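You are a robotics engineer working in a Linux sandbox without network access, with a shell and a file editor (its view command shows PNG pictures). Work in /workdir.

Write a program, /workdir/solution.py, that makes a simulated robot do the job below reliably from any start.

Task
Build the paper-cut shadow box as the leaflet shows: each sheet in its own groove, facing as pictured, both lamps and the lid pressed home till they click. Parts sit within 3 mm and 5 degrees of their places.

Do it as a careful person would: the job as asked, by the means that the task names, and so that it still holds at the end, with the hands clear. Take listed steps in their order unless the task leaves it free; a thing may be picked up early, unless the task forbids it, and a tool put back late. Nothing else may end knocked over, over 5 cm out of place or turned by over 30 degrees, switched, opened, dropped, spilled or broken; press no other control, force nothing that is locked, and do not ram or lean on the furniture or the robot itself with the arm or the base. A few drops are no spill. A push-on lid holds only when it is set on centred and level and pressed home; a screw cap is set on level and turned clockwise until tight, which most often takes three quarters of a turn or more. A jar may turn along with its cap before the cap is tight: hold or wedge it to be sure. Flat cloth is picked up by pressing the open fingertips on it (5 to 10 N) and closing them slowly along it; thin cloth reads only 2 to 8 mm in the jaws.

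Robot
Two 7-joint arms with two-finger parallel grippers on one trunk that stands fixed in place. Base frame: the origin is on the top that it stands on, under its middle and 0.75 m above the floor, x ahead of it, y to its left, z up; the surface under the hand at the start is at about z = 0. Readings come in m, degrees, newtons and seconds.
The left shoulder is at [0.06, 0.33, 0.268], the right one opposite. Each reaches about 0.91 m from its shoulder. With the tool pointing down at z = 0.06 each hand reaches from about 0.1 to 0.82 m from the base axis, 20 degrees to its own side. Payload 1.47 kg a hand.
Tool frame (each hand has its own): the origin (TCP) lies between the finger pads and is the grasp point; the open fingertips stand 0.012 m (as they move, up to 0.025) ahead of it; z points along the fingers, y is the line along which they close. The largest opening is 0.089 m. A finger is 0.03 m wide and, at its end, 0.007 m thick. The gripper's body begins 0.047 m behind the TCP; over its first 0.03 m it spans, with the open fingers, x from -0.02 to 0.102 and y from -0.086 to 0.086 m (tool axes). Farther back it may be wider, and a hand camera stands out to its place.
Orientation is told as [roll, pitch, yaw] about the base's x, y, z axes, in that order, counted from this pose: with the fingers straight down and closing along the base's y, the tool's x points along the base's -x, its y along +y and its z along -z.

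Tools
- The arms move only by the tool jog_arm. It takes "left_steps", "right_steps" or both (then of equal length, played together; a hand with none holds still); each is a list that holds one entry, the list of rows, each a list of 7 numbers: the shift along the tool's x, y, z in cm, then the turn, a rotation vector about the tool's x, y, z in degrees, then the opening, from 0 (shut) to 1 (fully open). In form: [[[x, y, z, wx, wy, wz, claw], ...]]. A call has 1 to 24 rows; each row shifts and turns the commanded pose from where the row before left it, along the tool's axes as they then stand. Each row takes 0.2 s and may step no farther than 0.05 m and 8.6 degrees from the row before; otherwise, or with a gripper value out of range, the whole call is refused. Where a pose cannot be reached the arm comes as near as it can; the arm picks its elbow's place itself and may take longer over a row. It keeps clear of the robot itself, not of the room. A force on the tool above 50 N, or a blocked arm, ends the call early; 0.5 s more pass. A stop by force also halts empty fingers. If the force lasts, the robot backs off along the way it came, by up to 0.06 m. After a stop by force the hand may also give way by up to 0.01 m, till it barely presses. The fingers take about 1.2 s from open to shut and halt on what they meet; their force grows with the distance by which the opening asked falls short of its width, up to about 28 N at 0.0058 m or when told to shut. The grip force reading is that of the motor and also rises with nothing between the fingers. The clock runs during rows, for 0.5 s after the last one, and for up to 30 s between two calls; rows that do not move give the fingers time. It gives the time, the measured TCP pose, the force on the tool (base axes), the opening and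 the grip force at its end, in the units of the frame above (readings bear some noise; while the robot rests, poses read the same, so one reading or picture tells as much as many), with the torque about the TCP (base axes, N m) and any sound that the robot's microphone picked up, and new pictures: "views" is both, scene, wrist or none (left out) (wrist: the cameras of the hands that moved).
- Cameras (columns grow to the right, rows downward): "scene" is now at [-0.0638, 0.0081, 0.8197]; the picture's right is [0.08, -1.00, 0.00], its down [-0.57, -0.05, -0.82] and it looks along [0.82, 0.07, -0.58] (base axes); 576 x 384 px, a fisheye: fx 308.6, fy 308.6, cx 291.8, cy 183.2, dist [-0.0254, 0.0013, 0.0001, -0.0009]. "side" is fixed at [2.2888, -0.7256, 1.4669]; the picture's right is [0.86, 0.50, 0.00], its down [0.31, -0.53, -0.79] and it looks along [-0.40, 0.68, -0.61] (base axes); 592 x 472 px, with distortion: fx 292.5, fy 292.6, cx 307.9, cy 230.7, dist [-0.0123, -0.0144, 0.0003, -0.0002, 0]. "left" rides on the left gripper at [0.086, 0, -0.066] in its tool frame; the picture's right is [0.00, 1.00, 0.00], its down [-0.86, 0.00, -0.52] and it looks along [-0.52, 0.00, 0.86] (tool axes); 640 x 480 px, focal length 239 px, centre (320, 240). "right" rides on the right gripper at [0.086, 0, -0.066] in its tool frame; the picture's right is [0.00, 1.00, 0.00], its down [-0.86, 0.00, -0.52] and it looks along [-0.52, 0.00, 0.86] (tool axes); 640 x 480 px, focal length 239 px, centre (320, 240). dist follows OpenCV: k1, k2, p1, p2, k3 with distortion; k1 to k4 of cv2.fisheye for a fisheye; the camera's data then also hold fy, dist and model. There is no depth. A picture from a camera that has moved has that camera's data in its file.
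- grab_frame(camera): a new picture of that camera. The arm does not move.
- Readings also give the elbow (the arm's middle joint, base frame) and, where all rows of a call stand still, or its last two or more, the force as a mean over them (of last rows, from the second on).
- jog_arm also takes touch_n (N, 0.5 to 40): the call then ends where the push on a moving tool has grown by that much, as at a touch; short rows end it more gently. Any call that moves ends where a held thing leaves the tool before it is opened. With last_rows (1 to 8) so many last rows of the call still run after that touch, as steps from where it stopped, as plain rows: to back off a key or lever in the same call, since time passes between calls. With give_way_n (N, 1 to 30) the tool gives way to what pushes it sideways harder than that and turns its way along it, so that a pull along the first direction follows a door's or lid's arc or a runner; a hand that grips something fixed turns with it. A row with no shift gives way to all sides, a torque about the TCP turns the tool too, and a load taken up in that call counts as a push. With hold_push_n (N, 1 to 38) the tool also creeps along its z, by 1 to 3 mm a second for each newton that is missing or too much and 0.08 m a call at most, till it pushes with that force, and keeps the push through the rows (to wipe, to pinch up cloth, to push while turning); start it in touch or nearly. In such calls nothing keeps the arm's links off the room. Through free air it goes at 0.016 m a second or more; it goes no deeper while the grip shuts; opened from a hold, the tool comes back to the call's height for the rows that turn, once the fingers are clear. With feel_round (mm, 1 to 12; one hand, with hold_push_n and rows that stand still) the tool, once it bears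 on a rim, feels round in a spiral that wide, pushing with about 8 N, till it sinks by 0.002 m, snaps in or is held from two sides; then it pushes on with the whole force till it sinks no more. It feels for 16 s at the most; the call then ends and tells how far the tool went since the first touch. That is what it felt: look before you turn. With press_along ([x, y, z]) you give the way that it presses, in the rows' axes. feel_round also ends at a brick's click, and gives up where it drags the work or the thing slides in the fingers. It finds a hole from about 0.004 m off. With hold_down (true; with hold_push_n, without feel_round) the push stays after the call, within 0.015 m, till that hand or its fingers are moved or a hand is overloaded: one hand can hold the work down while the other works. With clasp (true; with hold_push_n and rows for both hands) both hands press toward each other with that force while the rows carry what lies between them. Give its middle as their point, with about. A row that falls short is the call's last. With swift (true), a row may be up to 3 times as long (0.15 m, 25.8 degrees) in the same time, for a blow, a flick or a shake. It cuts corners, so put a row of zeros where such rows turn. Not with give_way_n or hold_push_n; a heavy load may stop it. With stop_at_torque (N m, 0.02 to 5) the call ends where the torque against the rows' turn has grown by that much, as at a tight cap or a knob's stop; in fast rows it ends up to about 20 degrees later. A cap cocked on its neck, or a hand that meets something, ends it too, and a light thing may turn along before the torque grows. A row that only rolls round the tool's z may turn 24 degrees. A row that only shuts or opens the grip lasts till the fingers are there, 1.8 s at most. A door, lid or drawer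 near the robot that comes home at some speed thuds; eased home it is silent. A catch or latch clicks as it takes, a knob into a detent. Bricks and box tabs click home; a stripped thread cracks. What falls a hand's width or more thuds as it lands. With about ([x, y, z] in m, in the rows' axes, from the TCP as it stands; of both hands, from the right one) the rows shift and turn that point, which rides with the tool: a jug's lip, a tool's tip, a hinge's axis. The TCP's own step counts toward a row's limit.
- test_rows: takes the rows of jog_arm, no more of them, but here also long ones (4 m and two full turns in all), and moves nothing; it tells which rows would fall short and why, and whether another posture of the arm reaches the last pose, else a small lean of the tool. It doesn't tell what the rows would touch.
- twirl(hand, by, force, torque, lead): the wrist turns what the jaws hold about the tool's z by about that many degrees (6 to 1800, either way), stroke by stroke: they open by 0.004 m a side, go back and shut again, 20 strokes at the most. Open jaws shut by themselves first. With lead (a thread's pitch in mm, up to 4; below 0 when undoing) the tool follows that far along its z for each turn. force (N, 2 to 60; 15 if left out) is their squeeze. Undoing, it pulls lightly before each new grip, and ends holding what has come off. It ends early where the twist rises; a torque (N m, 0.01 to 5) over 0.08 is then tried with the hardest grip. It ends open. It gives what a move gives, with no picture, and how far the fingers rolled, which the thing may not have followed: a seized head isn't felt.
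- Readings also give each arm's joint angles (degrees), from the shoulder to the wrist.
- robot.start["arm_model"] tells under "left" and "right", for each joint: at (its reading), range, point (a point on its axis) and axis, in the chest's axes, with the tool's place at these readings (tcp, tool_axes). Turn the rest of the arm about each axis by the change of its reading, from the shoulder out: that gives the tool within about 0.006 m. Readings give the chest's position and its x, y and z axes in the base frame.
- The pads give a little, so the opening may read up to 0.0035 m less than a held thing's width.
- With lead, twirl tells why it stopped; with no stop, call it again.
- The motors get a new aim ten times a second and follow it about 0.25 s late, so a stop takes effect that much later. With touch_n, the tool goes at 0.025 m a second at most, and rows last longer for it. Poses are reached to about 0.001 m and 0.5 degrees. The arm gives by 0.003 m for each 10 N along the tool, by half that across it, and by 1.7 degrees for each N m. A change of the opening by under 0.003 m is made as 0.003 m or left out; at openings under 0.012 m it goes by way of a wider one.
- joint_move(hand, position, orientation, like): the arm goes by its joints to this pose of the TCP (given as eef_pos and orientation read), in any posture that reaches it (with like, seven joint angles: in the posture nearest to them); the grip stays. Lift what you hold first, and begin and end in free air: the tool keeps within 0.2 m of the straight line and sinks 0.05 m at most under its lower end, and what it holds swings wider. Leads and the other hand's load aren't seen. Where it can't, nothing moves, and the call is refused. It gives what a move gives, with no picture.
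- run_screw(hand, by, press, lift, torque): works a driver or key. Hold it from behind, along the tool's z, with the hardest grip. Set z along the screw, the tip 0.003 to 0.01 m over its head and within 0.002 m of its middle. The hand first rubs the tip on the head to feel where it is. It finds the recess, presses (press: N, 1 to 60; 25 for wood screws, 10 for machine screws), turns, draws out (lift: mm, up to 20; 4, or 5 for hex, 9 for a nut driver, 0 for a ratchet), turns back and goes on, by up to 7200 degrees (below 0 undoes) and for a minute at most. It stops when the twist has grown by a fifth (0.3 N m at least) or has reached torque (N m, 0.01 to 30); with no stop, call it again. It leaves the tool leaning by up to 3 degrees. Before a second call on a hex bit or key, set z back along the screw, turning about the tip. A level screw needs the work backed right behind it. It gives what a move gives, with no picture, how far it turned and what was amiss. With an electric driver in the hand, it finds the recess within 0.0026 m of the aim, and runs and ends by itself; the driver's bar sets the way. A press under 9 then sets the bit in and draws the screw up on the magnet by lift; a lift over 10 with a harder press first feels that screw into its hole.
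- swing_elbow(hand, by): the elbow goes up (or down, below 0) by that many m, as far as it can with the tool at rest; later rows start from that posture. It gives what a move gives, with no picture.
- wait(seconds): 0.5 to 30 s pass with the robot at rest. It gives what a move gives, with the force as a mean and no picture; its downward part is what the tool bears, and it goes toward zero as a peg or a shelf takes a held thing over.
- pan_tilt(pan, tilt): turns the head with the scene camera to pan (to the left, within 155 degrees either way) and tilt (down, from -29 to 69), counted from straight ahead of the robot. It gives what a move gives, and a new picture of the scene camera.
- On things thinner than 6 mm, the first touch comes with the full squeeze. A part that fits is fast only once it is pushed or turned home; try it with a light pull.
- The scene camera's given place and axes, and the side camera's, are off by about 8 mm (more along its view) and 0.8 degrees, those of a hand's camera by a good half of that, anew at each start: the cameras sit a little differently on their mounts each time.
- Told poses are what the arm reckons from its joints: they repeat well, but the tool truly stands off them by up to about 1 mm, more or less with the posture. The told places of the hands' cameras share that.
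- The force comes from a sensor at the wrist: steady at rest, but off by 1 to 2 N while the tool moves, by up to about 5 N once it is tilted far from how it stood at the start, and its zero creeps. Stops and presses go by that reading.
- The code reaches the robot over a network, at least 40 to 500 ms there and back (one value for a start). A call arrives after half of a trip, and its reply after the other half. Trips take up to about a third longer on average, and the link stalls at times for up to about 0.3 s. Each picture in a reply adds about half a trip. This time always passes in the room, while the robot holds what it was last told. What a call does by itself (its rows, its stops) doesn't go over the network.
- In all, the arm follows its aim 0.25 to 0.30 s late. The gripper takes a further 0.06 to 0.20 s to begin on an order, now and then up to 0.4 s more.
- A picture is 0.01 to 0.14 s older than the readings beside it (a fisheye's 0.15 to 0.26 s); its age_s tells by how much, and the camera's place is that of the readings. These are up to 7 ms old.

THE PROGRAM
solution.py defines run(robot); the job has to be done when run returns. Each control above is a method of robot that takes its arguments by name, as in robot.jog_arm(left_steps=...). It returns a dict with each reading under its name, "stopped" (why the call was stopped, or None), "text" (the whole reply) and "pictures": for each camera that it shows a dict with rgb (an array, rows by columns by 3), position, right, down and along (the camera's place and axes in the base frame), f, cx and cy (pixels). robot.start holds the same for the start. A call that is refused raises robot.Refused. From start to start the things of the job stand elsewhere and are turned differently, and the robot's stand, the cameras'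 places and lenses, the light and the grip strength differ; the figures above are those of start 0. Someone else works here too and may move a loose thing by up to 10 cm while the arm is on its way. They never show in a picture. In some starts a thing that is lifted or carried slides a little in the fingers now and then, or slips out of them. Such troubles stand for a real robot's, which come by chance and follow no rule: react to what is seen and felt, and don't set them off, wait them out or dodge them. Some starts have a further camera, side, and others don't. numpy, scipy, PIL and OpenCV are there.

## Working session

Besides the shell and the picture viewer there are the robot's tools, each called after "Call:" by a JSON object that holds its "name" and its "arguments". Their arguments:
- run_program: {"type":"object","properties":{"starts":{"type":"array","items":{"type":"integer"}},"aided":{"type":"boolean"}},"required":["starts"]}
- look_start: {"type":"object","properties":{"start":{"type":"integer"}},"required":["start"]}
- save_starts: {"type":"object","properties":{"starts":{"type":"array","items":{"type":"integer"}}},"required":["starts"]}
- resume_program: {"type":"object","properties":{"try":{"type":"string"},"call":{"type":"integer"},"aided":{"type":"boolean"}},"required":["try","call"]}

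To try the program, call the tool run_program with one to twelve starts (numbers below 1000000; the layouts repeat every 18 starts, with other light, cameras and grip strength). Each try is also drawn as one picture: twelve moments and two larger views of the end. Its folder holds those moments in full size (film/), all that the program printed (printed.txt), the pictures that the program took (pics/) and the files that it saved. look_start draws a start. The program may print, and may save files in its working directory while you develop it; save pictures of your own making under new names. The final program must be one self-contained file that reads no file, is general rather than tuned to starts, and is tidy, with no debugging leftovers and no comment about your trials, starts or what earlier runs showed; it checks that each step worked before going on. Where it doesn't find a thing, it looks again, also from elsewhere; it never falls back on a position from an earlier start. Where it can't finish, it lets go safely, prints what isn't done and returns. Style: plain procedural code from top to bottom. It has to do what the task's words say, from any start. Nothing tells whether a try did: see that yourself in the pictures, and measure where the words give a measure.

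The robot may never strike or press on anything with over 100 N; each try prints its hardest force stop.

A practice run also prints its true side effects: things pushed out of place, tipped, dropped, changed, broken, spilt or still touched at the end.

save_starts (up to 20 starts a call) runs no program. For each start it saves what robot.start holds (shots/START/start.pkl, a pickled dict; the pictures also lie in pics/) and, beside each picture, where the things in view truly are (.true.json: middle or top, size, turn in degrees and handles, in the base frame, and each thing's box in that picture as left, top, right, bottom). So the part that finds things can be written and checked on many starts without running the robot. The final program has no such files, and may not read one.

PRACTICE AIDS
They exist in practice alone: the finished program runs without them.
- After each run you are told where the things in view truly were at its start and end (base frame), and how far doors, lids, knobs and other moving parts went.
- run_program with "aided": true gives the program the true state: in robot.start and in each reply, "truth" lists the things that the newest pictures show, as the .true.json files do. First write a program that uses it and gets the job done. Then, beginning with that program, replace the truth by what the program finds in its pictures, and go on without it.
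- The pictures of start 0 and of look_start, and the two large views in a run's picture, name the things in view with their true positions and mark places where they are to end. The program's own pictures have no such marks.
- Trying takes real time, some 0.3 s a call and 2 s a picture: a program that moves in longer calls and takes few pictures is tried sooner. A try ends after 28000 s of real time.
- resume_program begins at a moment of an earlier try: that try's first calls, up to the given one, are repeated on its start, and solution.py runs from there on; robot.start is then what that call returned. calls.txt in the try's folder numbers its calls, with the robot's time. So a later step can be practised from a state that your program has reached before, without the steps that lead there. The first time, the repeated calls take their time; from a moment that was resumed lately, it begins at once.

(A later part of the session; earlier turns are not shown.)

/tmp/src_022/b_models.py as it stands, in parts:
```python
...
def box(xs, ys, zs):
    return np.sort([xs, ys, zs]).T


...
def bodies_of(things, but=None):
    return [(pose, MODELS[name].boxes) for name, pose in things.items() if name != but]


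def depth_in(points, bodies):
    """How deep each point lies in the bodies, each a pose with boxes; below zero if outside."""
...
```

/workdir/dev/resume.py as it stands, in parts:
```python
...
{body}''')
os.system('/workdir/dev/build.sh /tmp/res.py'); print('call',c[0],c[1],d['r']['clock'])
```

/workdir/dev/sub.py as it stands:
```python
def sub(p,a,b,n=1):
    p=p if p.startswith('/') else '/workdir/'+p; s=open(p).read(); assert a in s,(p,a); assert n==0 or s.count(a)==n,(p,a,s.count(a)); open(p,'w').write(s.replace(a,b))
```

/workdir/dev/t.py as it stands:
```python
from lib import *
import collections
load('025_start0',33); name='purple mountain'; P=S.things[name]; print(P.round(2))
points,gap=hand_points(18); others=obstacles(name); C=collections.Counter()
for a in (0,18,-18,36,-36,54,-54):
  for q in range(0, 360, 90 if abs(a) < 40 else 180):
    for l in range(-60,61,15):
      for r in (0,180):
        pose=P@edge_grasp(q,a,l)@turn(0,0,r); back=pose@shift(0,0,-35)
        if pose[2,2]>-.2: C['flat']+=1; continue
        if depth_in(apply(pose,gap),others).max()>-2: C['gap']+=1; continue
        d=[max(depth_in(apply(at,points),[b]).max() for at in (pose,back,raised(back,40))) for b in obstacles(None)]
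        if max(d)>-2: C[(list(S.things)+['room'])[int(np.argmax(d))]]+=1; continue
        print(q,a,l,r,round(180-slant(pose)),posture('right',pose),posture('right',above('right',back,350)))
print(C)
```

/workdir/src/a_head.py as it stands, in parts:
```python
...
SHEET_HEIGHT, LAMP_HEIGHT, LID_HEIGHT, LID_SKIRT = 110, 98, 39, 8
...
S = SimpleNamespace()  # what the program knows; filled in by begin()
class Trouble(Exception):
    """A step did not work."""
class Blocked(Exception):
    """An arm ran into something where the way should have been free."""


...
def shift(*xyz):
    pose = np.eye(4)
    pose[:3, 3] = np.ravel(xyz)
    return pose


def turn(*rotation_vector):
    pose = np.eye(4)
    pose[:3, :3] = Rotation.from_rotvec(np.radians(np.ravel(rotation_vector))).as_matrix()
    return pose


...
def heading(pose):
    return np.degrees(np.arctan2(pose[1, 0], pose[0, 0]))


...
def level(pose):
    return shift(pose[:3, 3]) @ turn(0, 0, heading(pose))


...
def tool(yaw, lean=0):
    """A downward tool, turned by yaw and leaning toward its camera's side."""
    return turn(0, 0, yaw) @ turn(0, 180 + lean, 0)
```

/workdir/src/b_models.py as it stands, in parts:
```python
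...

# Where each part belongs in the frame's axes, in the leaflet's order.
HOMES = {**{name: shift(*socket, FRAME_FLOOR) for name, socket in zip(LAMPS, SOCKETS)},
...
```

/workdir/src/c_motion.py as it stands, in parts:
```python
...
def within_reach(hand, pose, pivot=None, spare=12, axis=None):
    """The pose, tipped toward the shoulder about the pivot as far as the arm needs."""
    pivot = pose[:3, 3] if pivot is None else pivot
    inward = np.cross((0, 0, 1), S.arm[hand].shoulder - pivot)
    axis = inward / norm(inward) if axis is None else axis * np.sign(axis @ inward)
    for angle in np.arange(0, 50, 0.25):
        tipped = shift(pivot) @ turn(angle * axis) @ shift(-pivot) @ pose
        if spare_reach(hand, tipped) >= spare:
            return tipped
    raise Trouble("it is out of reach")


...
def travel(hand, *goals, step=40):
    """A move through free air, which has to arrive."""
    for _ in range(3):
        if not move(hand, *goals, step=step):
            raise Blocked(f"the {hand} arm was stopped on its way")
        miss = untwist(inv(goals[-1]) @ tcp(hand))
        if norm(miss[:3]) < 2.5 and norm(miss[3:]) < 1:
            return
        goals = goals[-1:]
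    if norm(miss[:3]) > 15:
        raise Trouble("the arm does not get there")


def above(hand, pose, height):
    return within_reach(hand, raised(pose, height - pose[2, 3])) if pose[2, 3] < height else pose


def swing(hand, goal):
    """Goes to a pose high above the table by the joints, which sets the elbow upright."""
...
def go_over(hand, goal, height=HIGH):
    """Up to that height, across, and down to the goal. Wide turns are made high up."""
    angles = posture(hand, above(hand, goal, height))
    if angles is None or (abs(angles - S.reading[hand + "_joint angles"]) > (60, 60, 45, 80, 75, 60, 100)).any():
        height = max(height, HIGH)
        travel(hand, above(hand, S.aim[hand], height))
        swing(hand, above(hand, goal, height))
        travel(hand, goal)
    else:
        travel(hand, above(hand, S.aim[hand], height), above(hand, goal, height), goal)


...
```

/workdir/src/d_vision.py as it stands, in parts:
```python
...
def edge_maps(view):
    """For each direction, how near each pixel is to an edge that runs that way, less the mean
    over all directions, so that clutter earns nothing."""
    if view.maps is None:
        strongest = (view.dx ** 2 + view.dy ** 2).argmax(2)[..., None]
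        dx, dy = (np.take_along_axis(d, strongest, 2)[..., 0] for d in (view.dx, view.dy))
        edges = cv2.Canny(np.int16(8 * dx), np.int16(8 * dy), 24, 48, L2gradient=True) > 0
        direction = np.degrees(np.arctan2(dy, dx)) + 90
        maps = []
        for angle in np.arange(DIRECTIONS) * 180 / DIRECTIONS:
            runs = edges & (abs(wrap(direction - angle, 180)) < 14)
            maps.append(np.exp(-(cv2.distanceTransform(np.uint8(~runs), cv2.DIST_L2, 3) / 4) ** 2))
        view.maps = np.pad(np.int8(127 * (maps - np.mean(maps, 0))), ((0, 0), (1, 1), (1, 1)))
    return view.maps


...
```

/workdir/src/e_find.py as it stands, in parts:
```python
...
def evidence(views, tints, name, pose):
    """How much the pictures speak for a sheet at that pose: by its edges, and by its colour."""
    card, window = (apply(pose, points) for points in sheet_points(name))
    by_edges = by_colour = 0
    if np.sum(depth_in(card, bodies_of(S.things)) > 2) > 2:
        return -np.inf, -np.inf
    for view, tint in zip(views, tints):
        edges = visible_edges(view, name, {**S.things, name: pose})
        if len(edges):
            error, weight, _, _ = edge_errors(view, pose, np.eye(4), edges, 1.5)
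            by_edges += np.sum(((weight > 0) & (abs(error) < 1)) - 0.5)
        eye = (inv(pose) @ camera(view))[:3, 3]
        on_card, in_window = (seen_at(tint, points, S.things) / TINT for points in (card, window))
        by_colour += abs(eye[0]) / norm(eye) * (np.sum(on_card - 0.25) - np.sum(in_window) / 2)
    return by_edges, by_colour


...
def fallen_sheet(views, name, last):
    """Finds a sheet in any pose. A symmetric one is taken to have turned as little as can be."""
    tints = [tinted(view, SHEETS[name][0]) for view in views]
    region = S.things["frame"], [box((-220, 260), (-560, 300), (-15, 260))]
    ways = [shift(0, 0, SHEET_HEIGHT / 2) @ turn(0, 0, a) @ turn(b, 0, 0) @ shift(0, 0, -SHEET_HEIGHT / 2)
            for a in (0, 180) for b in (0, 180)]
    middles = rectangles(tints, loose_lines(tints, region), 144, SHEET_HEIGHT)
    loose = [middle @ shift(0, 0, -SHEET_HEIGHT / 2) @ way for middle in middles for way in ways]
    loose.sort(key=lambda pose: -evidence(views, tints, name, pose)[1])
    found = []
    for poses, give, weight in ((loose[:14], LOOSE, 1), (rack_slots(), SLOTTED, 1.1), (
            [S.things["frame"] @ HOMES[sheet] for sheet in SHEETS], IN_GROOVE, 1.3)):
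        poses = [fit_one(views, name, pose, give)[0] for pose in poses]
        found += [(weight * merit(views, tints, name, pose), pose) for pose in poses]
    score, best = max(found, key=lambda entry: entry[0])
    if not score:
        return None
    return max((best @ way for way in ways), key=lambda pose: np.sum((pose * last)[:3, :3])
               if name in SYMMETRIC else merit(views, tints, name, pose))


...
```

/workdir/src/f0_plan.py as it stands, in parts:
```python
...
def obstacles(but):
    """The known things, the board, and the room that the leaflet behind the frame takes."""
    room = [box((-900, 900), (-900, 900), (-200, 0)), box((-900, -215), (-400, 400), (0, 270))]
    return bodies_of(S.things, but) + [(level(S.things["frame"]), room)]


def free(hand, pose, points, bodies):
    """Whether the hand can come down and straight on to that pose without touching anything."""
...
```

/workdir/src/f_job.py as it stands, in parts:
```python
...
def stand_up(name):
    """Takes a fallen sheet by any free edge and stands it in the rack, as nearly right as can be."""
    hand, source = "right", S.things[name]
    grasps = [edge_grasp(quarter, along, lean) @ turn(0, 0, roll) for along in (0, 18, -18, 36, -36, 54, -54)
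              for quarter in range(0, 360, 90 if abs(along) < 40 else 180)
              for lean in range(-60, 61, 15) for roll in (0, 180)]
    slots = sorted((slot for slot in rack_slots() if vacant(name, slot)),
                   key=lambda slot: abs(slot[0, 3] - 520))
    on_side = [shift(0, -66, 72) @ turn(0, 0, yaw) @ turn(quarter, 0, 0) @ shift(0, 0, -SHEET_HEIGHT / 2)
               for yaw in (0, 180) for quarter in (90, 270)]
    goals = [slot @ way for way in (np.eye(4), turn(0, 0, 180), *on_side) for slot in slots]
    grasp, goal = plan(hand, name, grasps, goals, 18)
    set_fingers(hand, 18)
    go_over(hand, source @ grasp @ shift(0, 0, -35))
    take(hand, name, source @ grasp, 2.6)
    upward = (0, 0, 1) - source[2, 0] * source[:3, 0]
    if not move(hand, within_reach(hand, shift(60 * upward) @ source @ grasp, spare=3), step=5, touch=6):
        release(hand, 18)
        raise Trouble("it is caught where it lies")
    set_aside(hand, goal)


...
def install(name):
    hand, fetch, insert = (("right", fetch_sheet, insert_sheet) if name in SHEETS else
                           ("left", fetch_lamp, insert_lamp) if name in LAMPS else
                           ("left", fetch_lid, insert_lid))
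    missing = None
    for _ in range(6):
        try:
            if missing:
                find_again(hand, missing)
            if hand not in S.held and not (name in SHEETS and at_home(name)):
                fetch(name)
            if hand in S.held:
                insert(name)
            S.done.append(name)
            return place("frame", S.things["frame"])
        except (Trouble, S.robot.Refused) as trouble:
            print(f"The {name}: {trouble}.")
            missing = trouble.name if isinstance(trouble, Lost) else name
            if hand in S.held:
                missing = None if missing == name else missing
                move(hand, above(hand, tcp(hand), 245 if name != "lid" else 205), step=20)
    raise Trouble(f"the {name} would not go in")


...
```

View /workdir/view/a.png

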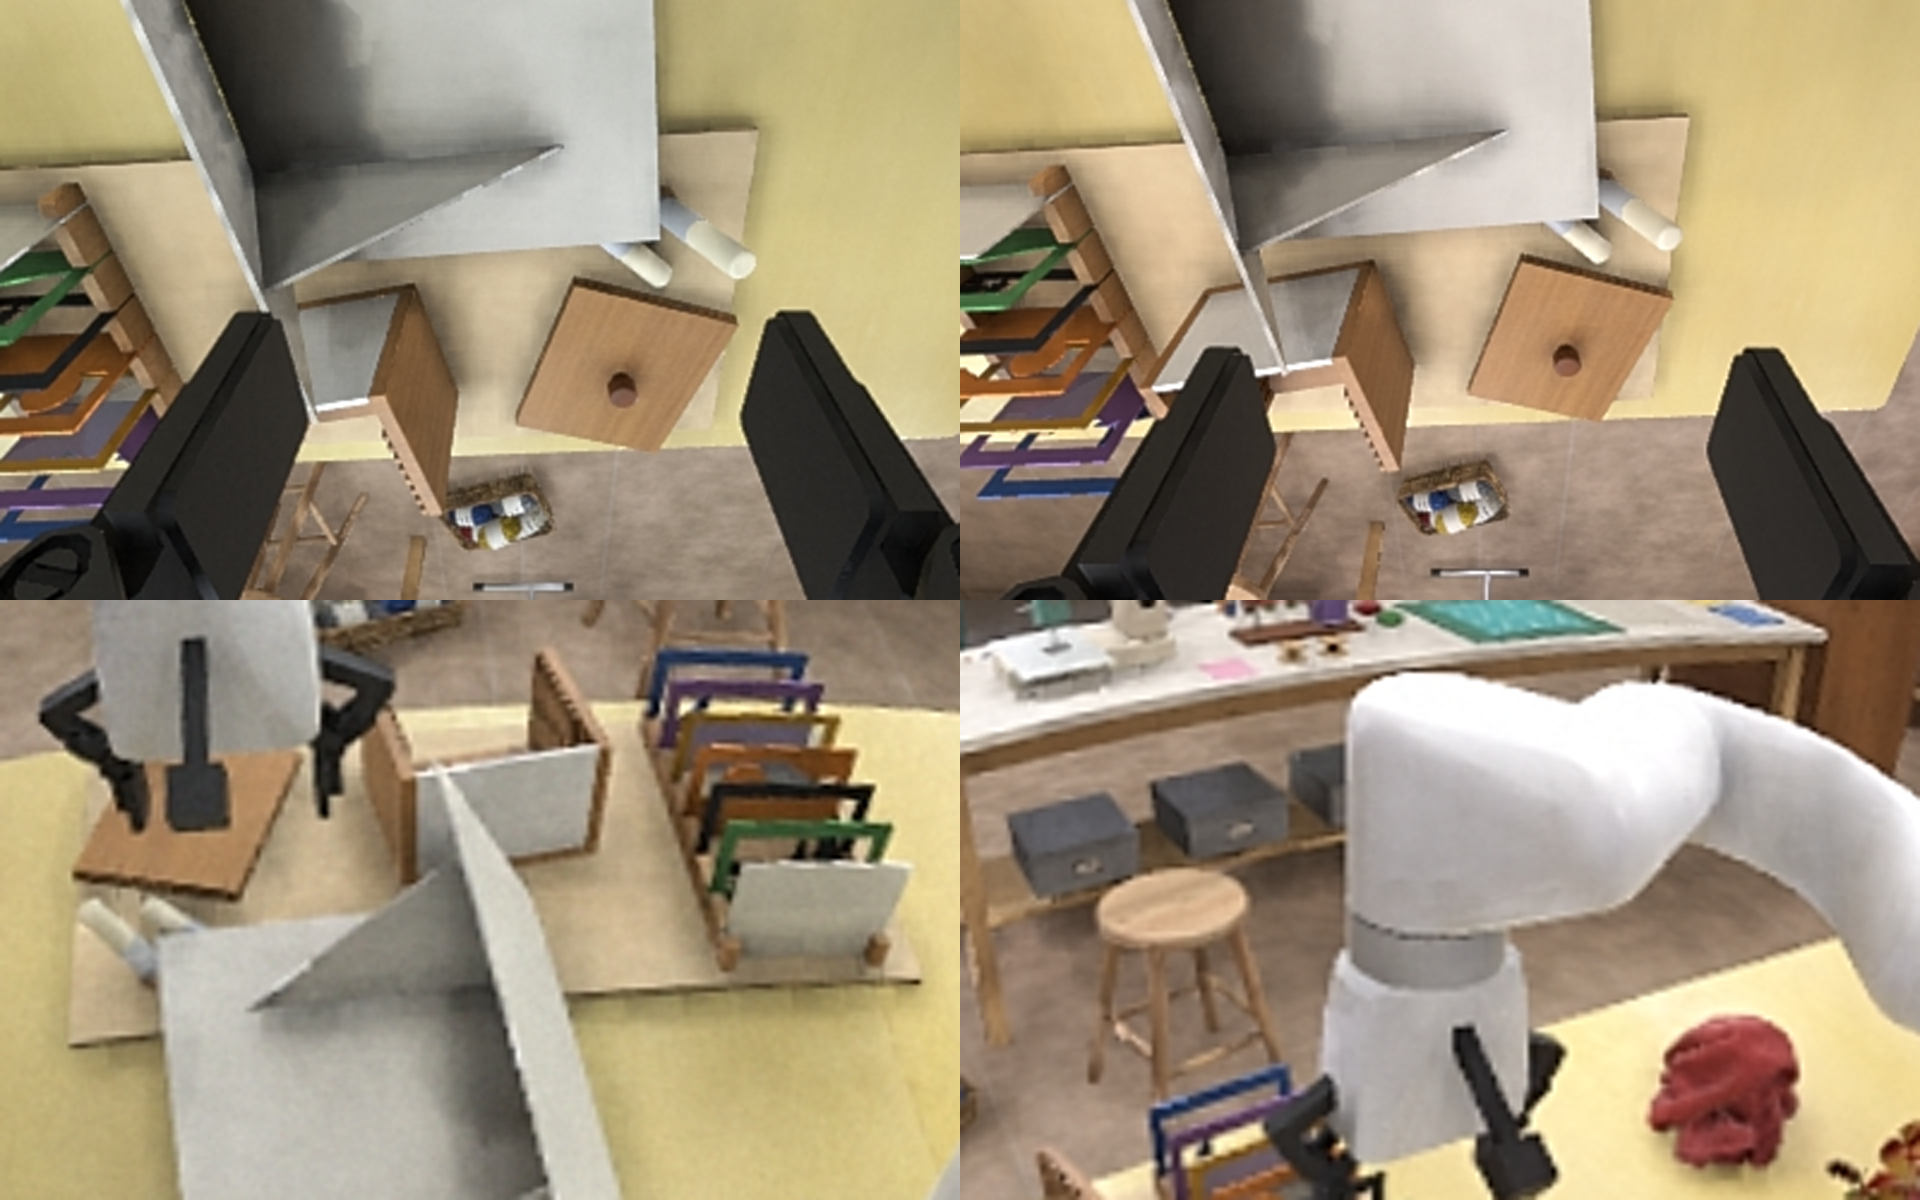

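```bash
cd /workdir; cat > /tmp/ed.py <<'E'
import sys; sys.path.insert(0,'/workdir/dev')
from sub import sub
A='src/a_head.py'; B='src/b_models.py'; C='src/c_motion.py'; D='src/d_vision.py'; E_='src/e_find.py'; P='src/f0_plan.py'; J='src/f_job.py'
sub(A,'''    """An arm ran into something where the way should have been free."""''','''    """An arm cannot go where it should."""''')
sub(C,'raise Trouble("it is out of reach")','raise Blocked(f"the {hand} arm cannot reach that far")',2)
sub(C,'raise Trouble("the arm does not get there")','raise Blocked(f"the {hand} arm does not get there")')
sub(C,'''        travel(hand, above(hand, S.aim[hand], height))
        swing(''','''        start = above(hand, S.aim[hand], height)
        travel(hand, start, within_reach(hand, shift(start[:3, 3]) @ tool(heading(start) + 180)))
        swing(''')
sub(J,'except (Trouble, S.robot.Refused) as trouble:','except Trouble as trouble:')
sub(J,'step=5, touch=6):','step=5, touch=14):')
sub(D,'''            maps.append(np.exp(-(cv2.distanceTransform(np.uint8(~runs), cv2.DIST_L2, 3) / 4) ** 2))''','''            distance = cv2.distanceTransform(np.uint8(~runs), cv2.DIST_L2, 3)
            maps.append(np.exp(-(np.minimum(distance, 20) / 4) ** 2))''')
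sub(B,'''# Where each part belongs''','''# The room behind the frame that the leaning leaflet may take, and the room under the board's top.
LEAFLET = [box((-600, x), (-320, 320), (0, z)) for x, z in ((-200, 90), (-260, 180), (-325, 270))]
GROUND = [box((-900, 900), (-900, 900), (-200, 0))]

# Where each part belongs''')
sub(P,'''    """The known things, the board, and the room that the leaflet behind the frame takes."""
    room = [box((-900, 900), (-900, 900), (-200, 0)), box((-900, -215), (-400, 400), (0, 270))]
    return bodies_of(S.things, but) + [(level(S.things["frame"]), room)]
''','''    return bodies_of(S.things, but) + [(level(S.things["frame"]), LEAFLET + GROUND)]
''')
sub(E_,'''    if np.sum(depth_in(card, bodies_of(S.things)) > 2) > 2:''','''    if np.sum(depth_in(card, bodies_of(S.things) + [(S.things["frame"], LEAFLET)]) > 2) > 2:''')
sub(E_,'''    return max((best @ way for way in ways), key=lambda pose: np.sum((pose * last)[:3, :3])
''','''    went = (best @ shift(0, 0, SHEET_HEIGHT / 2) - last @ shift(0, 0, SHEET_HEIGHT / 2))[:3, 3]
    rolled = turn(np.clip(np.cross((0, 0, 1), went), -45, 45)) @ last
    return max((best @ way for way in ways), key=lambda pose: np.sum((pose * rolled)[:3, :3])
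''')
sub(E_,'''A symmetric one is taken to have turned as little as can be."""''','''A symmetric one is taken to have tipped the way that it went."""''')
E
python /tmp/ed.py; cd dev; python t.py | head -30
```

```text
[[   0.77   -0.6    -0.21  612.35]
 [   0.05    0.38   -0.92 -128.74]
 [   0.63    0.7     0.32   62.82]
 [   0.      0.      0.      1.  ]]
270 -18 15 0 40 [ 19.28   3.42   0.   136.74 -79.3   19.73   1.63] [ 26.92 -19.36   0.   129.97 -36.92  42.08 -41.13]
270 -18 15 180 40 None [ 26.91 -19.35   0.   129.95 -36.91  42.08 138.85]
270 -18 30 0 40 None [ 18.71 -24.45   0.   137.64  -9.31  27.68 -69.93]
270 -18 30 180 40 None [ 18.68 -24.4    0.   137.59  -9.38  27.69 110.13]
270 -18 45 0 44 None [  13.07  -25.11    0.    138.55   30.7    28.4  -109.84]
270 -18 45 180 44 None [ 13.08 -25.06   0.   138.49  30.74  28.43  70.12]
270 -18 60 0 51 None [   2.84  -21.37    0.    134.18   56.75   44.29 -138.01]
270 -18 60 180 51 [  8.99   2.85   0.   138.51  95.7   31.88  -1.6 ] [  2.91 -21.4    0.   134.21  56.79  44.23  41.99]
270 -36 -15 0 53 [ 36.22  15.     0.   123.33 -66.52  60.79   2.73] [ 42.4   -0.84   0.   111.19 -54.79  79.25 -20.44]
270 -36 -15 180 53 None [ 42.39  -0.83   0.   111.17 -54.79  79.25 159.54]
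270 -36 0 0 45 [ 27.72   6.16   0.   132.91 -72.67  40.26   1.63] [ 34.59 -12.63   0.   122.42 -49.05  60.09 -28.09]
270 -36 0 180 45 None [ 34.59 -12.62   0.   122.4  -49.05  60.09 151.9 ]
270 -36 15 0 40 [ 16.92   1.08   0.   138.75 -79.34  18.3   -0.24] [ 24.83 -21.58   0.   132.15 -35.84  40.95 -43.54]
270 -36 15 180 40 None [ 24.82 -21.57   0.   132.12 -35.83  40.96 136.44]
270 -36 30 0 40 None [ 16.71 -26.31   0.   139.19  -6.49  27.72 -73.99]
270 -36 30 180 40 None [ 16.66 -26.25   0.   139.14  -6.6   27.74 106.1 ]
270 -36 45 0 44 None [  10.52  -26.51    0.    139.27   32.58   30.2  -113.13]
270 -36 45 180 44 None [ 10.55 -26.45   0.   139.2   32.65  30.23  66.79]
270 -36 60 0 51 None [  -0.22  -22.13    0.    134.53   56.75   46.88 -139.69]
270 -36 60 180 51 [  6.3    1.01   0.   139.79  92.53  33.53  -0.32] [ -0.16 -22.15   0.   134.55  56.78  46.84  40.31]
0 54 -60 0 40 None [ 14.94 -26.95   0.   139.74  -4.    27.65 -77.58]
0 54 -60 180 40 None [ 14.87 -26.87   0.   139.67  -4.15  27.66 102.54]
0 54 -45 0 44 None [   8.47  -26.19    0.    138.72   34.18   31.43 -115.92]
0 54 -45 180 44 None [  8.5  -26.12   0.   138.64  34.28  31.46  63.98]
0 54 -30 0 51 None [  -2.05  -20.97    0.    133.35   56.89   48.31 -140.93]
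0 54 -30 180 51 [  4.48   2.54   0.   138.9   91.99  34.7   -1.38] [ -2.01 -20.98   0.   133.36  56.91  48.27  39.08]
```

```bash
cd /workdir; ls; ls src dev; wc -l src/*.py; cat dev/build.sh
```

```text
dev
pics
runs
shots
solution.py
src
start0
view
dev:
base.py
build.sh
crop.py
fit.py
hooks.py
kin.py
lib.py
m_face.py
m_frame.py
m_lamp.py
m_rest.py
mont.py
o1.py
reach.py
resume.py
show.py
sub.py
sum.py
t.py
t1.py
t10.py
t11.py
t2.py
t3.py
t4.py
t5.py
t6.py
t7.py
t8.py
t9.py
t_fall.py
x_drop.py

src:
a_head.py
b_models.py
c_motion.py
d_vision.py
e_find.py
f0_plan.py
f_job.py
  130 src/a_head.py
  185 src/b_models.py
  189 src/c_motion.py
  282 src/d_vision.py
  212 src/e_find.py
   50 src/f0_plan.py
  311 src/f_job.py
 1359 total
#!/bin/bash
cd /workdir; if [ "$1" = final ]; then cat src/*.py > solution.py; else cat src/*.py dev/hooks.py $1 > solution.py; fi; python -m pyflakes solution.py 2>/dev/null | head; python -c "import ast;ast.parse(open('solution.py').read())"; wc -l solution.py
```

```bash
cd /workdir; cat src/a_head.py src/b_models.py src/c_motion.py
```

```text
"""Builds the paper-cut shadow box: two lamps, seven sheets, then the lid.

Each thing is a small edge model that is fitted to the pictures of the hand cameras. The left
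hand sets the lamps and the lid, the right hand the sheets, and the idle hand's camera watches.
Lengths are in mm, angles in degrees, and poses are 4 x 4 matrices in the base frame.
"""
from types import SimpleNamespace

import cv2
import numpy as np
from numpy.linalg import inv, norm
from scipy.optimize import linear_sum_assignment
from scipy.spatial.transform import Rotation

# The leaflet's sheets, from the lamps to the front: colour, and the window's outline as seen
# from the front (to the right of the middle, and above the lower edge).
SHEETS = {
    "white diffuser": ((215, 215, 210), []),
    "orange sunset": ((205, 115, 45), [
        (-60, 50), (13, 50), (6, 58), (3, 69), (8, 82), (16, 88), (24, 90), (33, 88), (41, 81),
        (45, 69), (43, 59), (37, 50), (60, 50), (60, 95), (-14, 95), (-17, 87), (-25, 85),
        (-34, 78), (-43, 81), (-52, 76), (-60, 78)]),
    "purple mountain": ((110, 80, 135), [
        (-60, 64), (-39, 76), (-14, 55), (10, 66), (25, 54), (50, 71), (60, 65), (60, 95),
        (-60, 95)]),
    "green hill": ((75, 130, 70), [
        (-60, 38), (-35, 46), (-15, 48), (5, 46), (35, 36), (50, 32), (60, 32), (60, 95),
        (-60, 95)]),
    "blue boat": ((45, 85, 140), [
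        (-60, 26), (0, 25), (-3, 33), (14, 33), (14, 63), (33, 35), (33, 27), (60, 25), (60, 95),
        (-60, 95)]),
    "black fir": ((40, 40, 42), [
        (-60, 20), (-47, 75), (-33, 20), (-24, 52), (-17, 20), (-17, 12), (30, 16), (60, 14),
        (60, 95), (-60, 95)]),
    "gold pane": ((185, 145, 45), [(-62, 10), (62, 10), (62, 100), (-62, 100)]),
}
SYMMETRIC = ("white diffuser", "gold pane")
LAMPS = ("first lamp", "second lamp")
HANDS = ("left", "right")
OTHER = {"left": "right", "right": "left"}

# The frame's axes: x to its open front, y across it, z up from its foot.
FRAME_TOP, FRAME_FLOOR = 124, 12
GROOVES = [-20 + 13 * i for i in range(7)]
SOCKETS = [(-44, -36), (-44, 36)]
SOCKET_TOP = 24
SLOTS = [45 * i for i in range(-3, 4)]
RAIL_TOP = 30
SHEET_HEIGHT, LAMP_HEIGHT, LID_HEIGHT, LID_SKIRT = 110, 98, 39, 8
CORNERS = [(-72, 0), (72, 0), (72, SHEET_HEIGHT), (-72, SHEET_HEIGHT)]

FULL_OPENING = 88.7
FINGERTIP = 25  # how far the shut fingers stand ahead of the TCP
CAMERA = (86.3, 0, -66.5)
HIGH = 330  # with the TCP this high, the fingers are clear of all that stands on the table

S = SimpleNamespace()  # what the program knows; filled in by begin()


class Trouble(Exception):
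    """A step did not work."""


class Blocked(Exception):
    """An arm cannot go where it should."""


class Lost(Trouble):
    """A thing is not where it was."""

    def __init__(self, name):
        super().__init__(f"the {name} is not where it was")
        self.name = name


# ---------------------------------------------------------------- poses

def shift(*xyz):
    pose = np.eye(4)
    pose[:3, 3] = np.ravel(xyz)
    return pose


def turn(*rotation_vector):
    pose = np.eye(4)
    pose[:3, :3] = Rotation.from_rotvec(np.radians(np.ravel(rotation_vector))).as_matrix()
    return pose


def turned_to(axes):
    return turn(Rotation.from_matrix(np.transpose(axes)).as_rotvec(degrees=True))


def twist(six):
    return shift(six[:3]) @ turn(six[3:])


def untwist(pose):
    return np.r_[pose[:3, 3], Rotation.from_matrix(pose[:3, :3]).as_rotvec(degrees=True)]


def apply(pose, points):
    return np.asarray(points) @ pose[:3, :3].T + pose[:3, 3]


def heading(pose):
    return np.degrees(np.arctan2(pose[1, 0], pose[0, 0]))


def slant(pose):
    return np.degrees(np.arccos(np.clip(pose[2, 2], -1, 1)))


def level(pose):
    return shift(pose[:3, 3]) @ turn(0, 0, heading(pose))


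def raised(pose, by):
    return shift(0, 0, by) @ pose


def wrap(angle, period=360):
    return (angle + period / 2) % period - period / 2


def tool(yaw, lean=0):
    """A downward tool, turned by yaw and leaning toward its camera's side."""
    return turn(0, 0, yaw) @ turn(0, 180 + lean, 0)


# ---------------------------------------------------------------- models

def line(a, b, fine=False, step=5):
    """Edge samples, one a row: point, tangent, and whether it is a fine detail."""
    a, b = np.array(a, float), np.array(b, float)
    count = max(2, round(norm(b - a) / step))
    points = a + np.outer((np.arange(count) + 0.5) / count, b - a)
    return np.c_[points, np.tile((b - a) / norm(b - a), (count, 1)), np.full(count, fine)]


def ring(x, y, z, radius, fine=False):
    angle = np.linspace(0, 2 * np.pi, 32, endpoint=False)
    c, s, zero = np.cos(angle), np.sin(angle), np.zeros(32)
    return np.c_[x + radius * c, y + radius * s, z + zero, -s, c, zero, zero + fine]


def box(xs, ys, zs):
    return np.sort([xs, ys, zs]).T


def model(edges=(), boxes=(), rods=(), arcs=(), rim=None):
    """rods (radius, from, to) and arcs (radius, z, near side?) lie round the z axis."""
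    return SimpleNamespace(edges=np.vstack([np.zeros((0, 7)), *edges]), rods=rods, arcs=arcs,
                           boxes=np.array(boxes, float), rim=rim)


def frame_model():
    top, floor = FRAME_TOP, FRAME_FLOOR
    edges = [line((x, -73, z), (x, 73, z))
             for x, z in ((-70, top), (-64, top), (-64, floor), (70, floor), (-70, 0), (70, 0))]
    boxes = [box((-70, -64), (-73, 73), (0, top)), box((-70, 70), (-85, 85), (0, floor))]
    ribs = zip([-30] + [x + 1.75 for x in GROOVES], [x - 1.75 for x in GROOVES] + [70])
    for back, front in ribs:
        for s in (-1, 1):
            boxes.append(box((back, front), (68 * s, 73 * s), (0, top - 3)))
            edges.append(line((back + 2, 68 * s, top), (front - 2, 68 * s, top), True))
            for x, inward in ((back, 2), (front, -2)):
                edges.append(line((x + inward, 68 * s, top), (x + inward, 73 * s, top), True))
                edges.append(line((x, 68 * s, floor + 4), (x, 68 * s, top - 6), True, 14))
    for s in (-1, 1):
        boxes.append(box((-70, 70), (73 * s, 85 * s), (0, top)))
        edges += [line((-70, y * s, z), (70, y * s, z)) for y, z in ((85, top), (73, top), (85, 0))]
        edges += [line((x, 73 * s, floor), (x, 73 * s, top), step=8) for x in (-70, -64)]
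        for x in (-70, 70):
            edges.append(line((x, 73 * s, top), (x, 85 * s, top), step=3))
            edges.append(line((x, 85 * s, 0), (x, 85 * s, top), step=8))
    for x, y in SOCKETS:
        edges += [ring(x, y, SOCKET_TOP, 13.1, True), ring(x, y, SOCKET_TOP, 8.3, True)]
    return model(edges, boxes)


def rack_model(filled):
    edges, boxes = [], []
    for back, front in zip(SLOTS, SLOTS[1:]):
        for s in (-1, 1):
            boxes.append(box((back + 2, front - 2), (60 * s, 72 * s), (0, RAIL_TOP)))
            edges += [line((back + 4, y * s, z), (front - 4, y * s, z), step=8)
                      for y in (60, 72) for z in (0, RAIL_TOP)]
            edges += [line((x, 60 * s, RAIL_TOP), (x, 72 * s, RAIL_TOP))
                      for x in (back + 3.8, front - 3.8)]
    for x in SLOTS if filled else []:
        boxes.append(box((x - 1.3, x + 1.3), (-72, 72), (0, SHEET_HEIGHT)))
        for side in (x - 1.3, x + 1.3):
            edges.append(line((side, -72, SHEET_HEIGHT), (side, 72, SHEET_HEIGHT), step=10))
        for y in (-72, 72):
            edges.append(line((x, y, RAIL_TOP), (x, y, SHEET_HEIGHT), step=12))
    return model(edges, boxes)


def sheet_model(window):
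    """x is across the sheet, z up from its lower edge; the rim runs with the card on its left."""
    rim = []
    for corners in (CORNERS, window[::-1]):
        rim += [line((0, *a), (0, *b), step=4) for a, b in zip(corners, corners[1:] + corners[:1])]
    return model(boxes=[box((-1.3, 1.3), (-72, 72), (0, SHEET_HEIGHT))], rim=np.vstack(rim))


def sheet_points(name):
    """Points on a sheet's card, and points in its window."""
    points = np.array([(0, y, z) for y in np.linspace(-67, 67, 23) for z in np.linspace(5, 105, 18)])
    window = np.float32(SHEETS[name][1] or [(0, -50)])
    inside = np.array([cv2.pointPolygonTest(window, point[1:], True) for point in points])
    return points[inside < -2], points[inside > 2]


def lid_model():
    corners = [(-75.7, -90.8), (75.7, -90.8), (75.7, 90.8), (-75.7, 90.8)]
    edges = [line((*corners[i - 1], z), (*corners[i], z), z == 0) for i in range(4) for z in (0, 14)]
    boxes = [box((-75.7, 75.7), (-90.8, 90.8), (0, 14)), box((-7, 7), (-7, 7), (14, 36))]
    return model(edges, boxes, rods=[(13, 20, 36)], arcs=[(12.4, 37.5, False)])


def lamp_model():
    return model(boxes=[box((-7.3, 7.3), (-7.3, 7.3), (15, 95))],
                 rods=[(11, 15, 49), (10.55, 53, 94)],
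                 arcs=[(7.6, 0.9, True), (10.7, 50.5, True), (8.8, 97.6, False)])


def hand_boxes(opening):
    """The gripper in the tool's axes; the first box is its camera."""
    half = opening / 2
    tip = FINGERTIP - 13 * (opening / FULL_OPENING) ** 2.5
    boxes = [box((0, 102), (-22, 22), (-110, -58)), box((-22, 22), (-48, 48), (-80, -47)),
             box((-42, 42), (-48, 48), (-250, -72))]
    for s in (-1, 1):
        for depth, thick, near, far in ((15, 7, 0, 17), (16, 11, 17, 37), (18, 18, 37, 50)):
            boxes.append(box((-depth, depth), (s * half, s * (half + thick)), (tip - far, tip - near)))
        boxes.append(box((-19, 19), (s * half * 0.6, s * (36 + half * 0.8)), (-60, tip - 50)))
    return np.array(boxes)


MODELS = {"frame": frame_model(), "rack": rack_model(False), "filled rack": rack_model(True),
          "lid": lid_model(), **{name: lamp_model() for name in LAMPS},
          **{name: sheet_model(window) for name, (_, window) in SHEETS.items()}}

# The room behind the frame that the leaning leaflet may take, and the room under the board's top.
LEAFLET = [box((-600, x), (-320, 320), (0, z)) for x, z in ((-200, 90), (-260, 180), (-325, 270))]
GROUND = [box((-900, 900), (-900, 900), (-200, 0))]

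# Where each part belongs in the frame's axes, in the leaflet's order.
HOMES = {**{name: shift(*socket, FRAME_FLOOR) for name, socket in zip(LAMPS, SOCKETS)},
         **{name: shift(x, 0, FRAME_FLOOR) for name, x in zip(SHEETS, GROOVES)},
         "lid": shift(0, 0, FRAME_TOP - LID_SKIRT)}


def outline(name, eye):
    """The edge samples that a thing shows to an eye at that place of the thing's own axes."""
    shape = MODELS[name]
    parts = [shape.edges]
    away = max(norm(eye[:2]), 15)
    toward = eye[:2] / away
    for radius, low, high in shape.rods:
        for s in (-1, 1):
            k = radius / away
            x, y = radius * (k * toward + s * np.sqrt(1 - k * k) * toward[::-1] * (-1, 1))
            parts.append(line((x, y, low), (x, y, high), step=3))
    for radius, z, near in shape.arcs:
        arc = ring(0, 0, z, radius)
        facing = arc[:, :2] @ toward / radius
        parts.append(arc[facing > 0.35] if near else arc[facing < -0.1])
    if shape.rim is not None and abs(eye[0]) < 0.08 * norm(eye - (0, 0, 55)):
        # seen edge-on, a sheet shows only the edge that is turned to the eye
        a, b = min(zip(CORNERS, CORNERS[1:] + CORNERS[:1]), key=lambda side: norm(np.mean(side, 0) - eye[1:]))
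        parts += [line((x, *a), (x, *b), step=10) for x in (-1.3, 1.3)]
    elif shape.rim is not None:
        ray = eye - shape.rim[:, :3]
        # how many pixels wide the sheet's cut edge looks; below zero where it is turned away
        wide = 620 * (np.cross(shape.rim[:, 3:6], (1, 0, 0)) * ray).sum(1) / (ray * ray).sum(1)
        for x in (-1.3, 1.3):
            facing = (eye[0] - x) * x > 0
            shown = (wide < 0) | (wide > 2.5) if facing else wide > 0
            parts.append(shape.rim[shown] + (x, 0, 0, 0, 0, 0, 0))
    return np.vstack(parts)


def bodies_of(things, but=None):
    return [(pose, MODELS[name].boxes) for name, pose in things.items() if name != but]


def depth_in(points, bodies):
    """How deep each point lies in the bodies, each a pose with boxes; below zero if outside."""
    depth = np.full(points.shape[:-1], -np.inf)
    for pose, boxes in bodies:
        own = apply(inv(pose), points)
        for low, high in boxes:
            depth = np.maximum(depth, np.minimum(own - low, high - own).min(-1))
    return depth


def hidden(eye, points, bodies):
    """Which points lie behind one of the bodies, each a pose with boxes."""
    blocked = np.zeros(len(points), bool)
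    for pose, boxes in bodies:
        origin = apply(inv(pose), eye)
        pace = (1 / ((points - eye) @ pose[:3, :3] + 1e-9)).T.astype(np.float32)
        enter, leave = 0, 1
        for axis in range(3):
            low = np.outer(np.float32(boxes[:, 0, axis] + 0.4 - origin[axis]), pace[axis])
            high = np.outer(np.float32(boxes[:, 1, axis] - 0.4 - origin[axis]), pace[axis])
            enter = np.maximum(enter, np.minimum(low, high))
            leave = np.minimum(leave, np.maximum(low, high))
        blocked |= (enter < leave).any(0)
    return blocked


# ---------------------------------------------------------------- moving

def begin(robot):
    S.robot, S.reading, S.snaps = robot, robot.start, 0
    S.things, S.held, S.done = {}, {}, []
    S.aim = {hand: tcp(hand) for hand in HANDS}
    S.claw = {hand: min(1.0, opening(hand) / FULL_OPENING) for hand in HANDS}
    S.mount, S.arm = {}, {}
    for hand in HANDS:
        S.mount[hand] = inv(tcp(hand)) @ told_camera(robot.start["pictures"][hand])
        arm = robot.start["arm_model"][hand]
        chest = np.array(robot.start["chest position"])
        joints = 1000 * (chest + arm["point"])
        end = shift(1000 * (chest + arm["tcp"])) @ turned_to(arm["tool_axes"])
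        wrist = apply(inv(end), joints[5])
        S.arm[hand] = SimpleNamespace(
            joints=joints, axes=np.array(arm["axis"]), angles=np.array(arm["at"]), end=end,
            limits=np.array(arm["range"]), shoulder=joints[1], offset=norm(wrist[:2]),
            length=-wrist[2], span=norm(joints[3] - joints[1]) + norm(joints[5] - joints[3]))


def told_camera(picture):
    return shift(1000 * np.array(picture["position"])) @ turned_to(
        [picture["right"], picture["down"], picture["along"]])


def tcp(hand):
    roll, pitch, yaw = S.reading[hand + "_orientation"]
    return (shift(1000 * np.array(S.reading[hand + "_eef_pos"])) @ turn(0, 0, yaw)
            @ turn(0, pitch, 0) @ turn(roll, 0, 0) @ tool(0))


def opening(hand):
    return 1000 * S.reading[hand + "_opening"]


def spare_reach(hand, pose):
    arm = S.arm[hand]
    x, y, z = apply(inv(pose), arm.shoulder)
    return arm.span - np.hypot(np.hypot(x, y) - arm.offset, z + arm.length)


def within_reach(hand, pose, pivot=None, spare=12, axis=None):
    """The pose, tipped toward the shoulder about the pivot as far as the arm needs."""
    pivot = pose[:3, 3] if pivot is None else pivot
    inward = np.cross((0, 0, 1), S.arm[hand].shoulder - pivot)
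    axis = inward / norm(inward) if axis is None else axis * np.sign(axis @ inward)
    for angle in np.arange(0, 50, 0.25):
        tipped = shift(pivot) @ turn(angle * axis) @ shift(-pivot) @ pose
        if spare_reach(hand, tipped) >= spare:
            return tipped
    raise Blocked(f"the {hand} arm cannot reach that far")


def posture(hand, pose):
    """The joint angles for a pose with the elbow upright, or None if there are no easy ones."""
    arm = S.arm[hand]
    x, y, _ = apply(pose, (0, 0, -arm.length)) - arm.shoulder
    angles = np.array([np.degrees(np.arctan2(y, x)) * arm.axes[0, 2], 10, 0, 100, 0, 85, 0])
    for _ in range(25):
        link, lines = np.eye(4), []
        for point, axis, change in zip(arm.joints, arm.axes, angles - arm.angles):
            lines.append((apply(link, point), link[:3, :3] @ axis))
            link = link @ shift(point) @ turn(change * axis) @ shift(-point)
        end = link @ arm.end
        miss = np.r_[(pose - end)[:3, 3], 5 * untwist(pose @ inv(end))[3:]]
        if norm(miss) < 1:
            angles = wrap(angles)
            easy = (angles > arm.limits[:, 0] + 2) & (angles < arm.limits[:, 1] - 2)
            return angles if easy.all() and angles[5] > 15 and angles[3] > 15 else None
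        slopes = np.array([np.r_[np.radians(np.cross(axis, end[:3, 3] - point)), 5 * axis]
                           for point, axis in lines])
        slopes[2] = 0
        step = slopes @ np.linalg.solve(slopes.T @ slopes + 0.01 * np.eye(6), miss)
        angles = angles + step * min(1, 25 / abs(step[:6]).max())
    return None


def straight_rows(start, goal, step):
    way = untwist(inv(start) @ goal)
    count = int(max(norm(way[:3]) / step, norm(way[3:]) / 8)) + 1
    return [untwist(inv(twist(way * i / count)) @ twist(way * (i + 1) / count)) / (10, 10, 10, 1, 1, 1)
            for i in range(count)]


def rows_through(hand, goals, step):
    rows, start = [], S.aim[hand]
    for goal in goals:
        way = untwist(inv(start) @ goal)
        stages = int(norm(way[3:]) / 30) + 1
        between = [within_reach(hand, start @ twist(way * i / stages)) for i in range(1, stages)]
        for pose in between + [goal]:
            rows += straight_rows(start, pose, step)
            start = pose
    return rows


def note(reading):
    S.reading = reading
    S.snaps += any(word in reading["text"].partition("heard:")[2] for word in ("snap", "click"))
    return reading["stopped"]


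def jog(rows, **options):
    """Plays rows (a list for each hand) and tells why the call was stopped, if it was."""
    steps = {hand + "_steps": [[[*map(float, row), S.claw[hand]] for row in hand_rows]]
             for hand, hand_rows in rows.items()}
    return note(S.robot.jog_arm(**steps, **options))


def move(hand, *goals, step=40, touch=None):
    """Moves the TCP through the poses; tells whether it got there without being stopped."""
    rows = rows_through(hand, goals, step)
    options = {"touch_n": touch} if touch else {}
    stopped = None
    while rows and not stopped:
        stopped = jog({hand: rows[:24]}, **options)
        rows = rows[24:]
    miss = untwist(inv(goals[-1]) @ tcp(hand))
    if stopped or norm(miss[:3]) > 2.5 or norm(miss[3:]) > 1:
        S.aim[hand] = tcp(hand)
    else:
        S.aim[hand] = goals[-1] @ twist(0.3 * miss)
    if hand in S.held:
        name, grip, width = S.held[hand]
        S.things[name] = tcp(hand) @ grip
        if opening(hand) < width / 2:
            del S.held[hand]
            raise Lost(name)
    return not stopped


def travel(hand, *goals, step=40):
    """A move through free air, which has to arrive."""
    for _ in range(3):
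        if not move(hand, *goals, step=step):
            raise Blocked(f"the {hand} arm was stopped on its way")
        miss = untwist(inv(goals[-1]) @ tcp(hand))
        if norm(miss[:3]) < 2.5 and norm(miss[3:]) < 1:
            return
        goals = goals[-1:]
    if norm(miss[:3]) > 15:
        raise Blocked(f"the {hand} arm does not get there")


def above(hand, pose, height):
    return within_reach(hand, raised(pose, height - pose[2, 3])) if pose[2, 3] < height else pose


def swing(hand, goal):
    """Goes to a pose high above the table by the joints, which sets the elbow upright."""
    for spin in (0, 16, -16):
        pose = within_reach(hand, goal @ turn(0, 0, spin))
        angles = posture(hand, pose)
        if angles is not None:
            orientation = Rotation.from_matrix((pose @ tool(0))[:3, :3]).as_euler("xyz", degrees=True)
            if note(S.robot.joint_move(hand=hand, position=(pose[:3, 3] / 1000).tolist(),
                                       orientation=orientation.tolist(), like=angles.tolist())):
                raise Blocked(f"the {hand} arm was stopped on its way")
            S.aim[hand] = tcp(hand)
            return
    raise Blocked(f"the {hand} arm cannot reach that far")


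def go_over(hand, goal, height=HIGH):
    """Up to that height, across, and down to the goal. Wide turns are made high up."""
    angles = posture(hand, above(hand, goal, height))
    if angles is None or (abs(angles - S.reading[hand + "_joint angles"]) > (60, 60, 45, 80, 75, 60, 100)).any():
        height = max(height, HIGH)
        start = above(hand, S.aim[hand], height)
        travel(hand, start, within_reach(hand, shift(start[:3, 3]) @ tool(heading(start) + 180)))
        swing(hand, above(hand, goal, height))
        travel(hand, goal)
    else:
        travel(hand, above(hand, S.aim[hand], height), above(hand, goal, height), goal)


def park(hand):
    side = 1 if hand == "left" else -1
    go_over(hand, shift(480, 370 * side, HIGH) @ tool(90 * side))


def set_fingers(hand, width):
    claw = float(np.clip(width / FULL_OPENING, 0, 1))
    if claw != S.claw[hand]:
        S.claw[hand] = claw
        jog({hand: [np.zeros(6)]})
```

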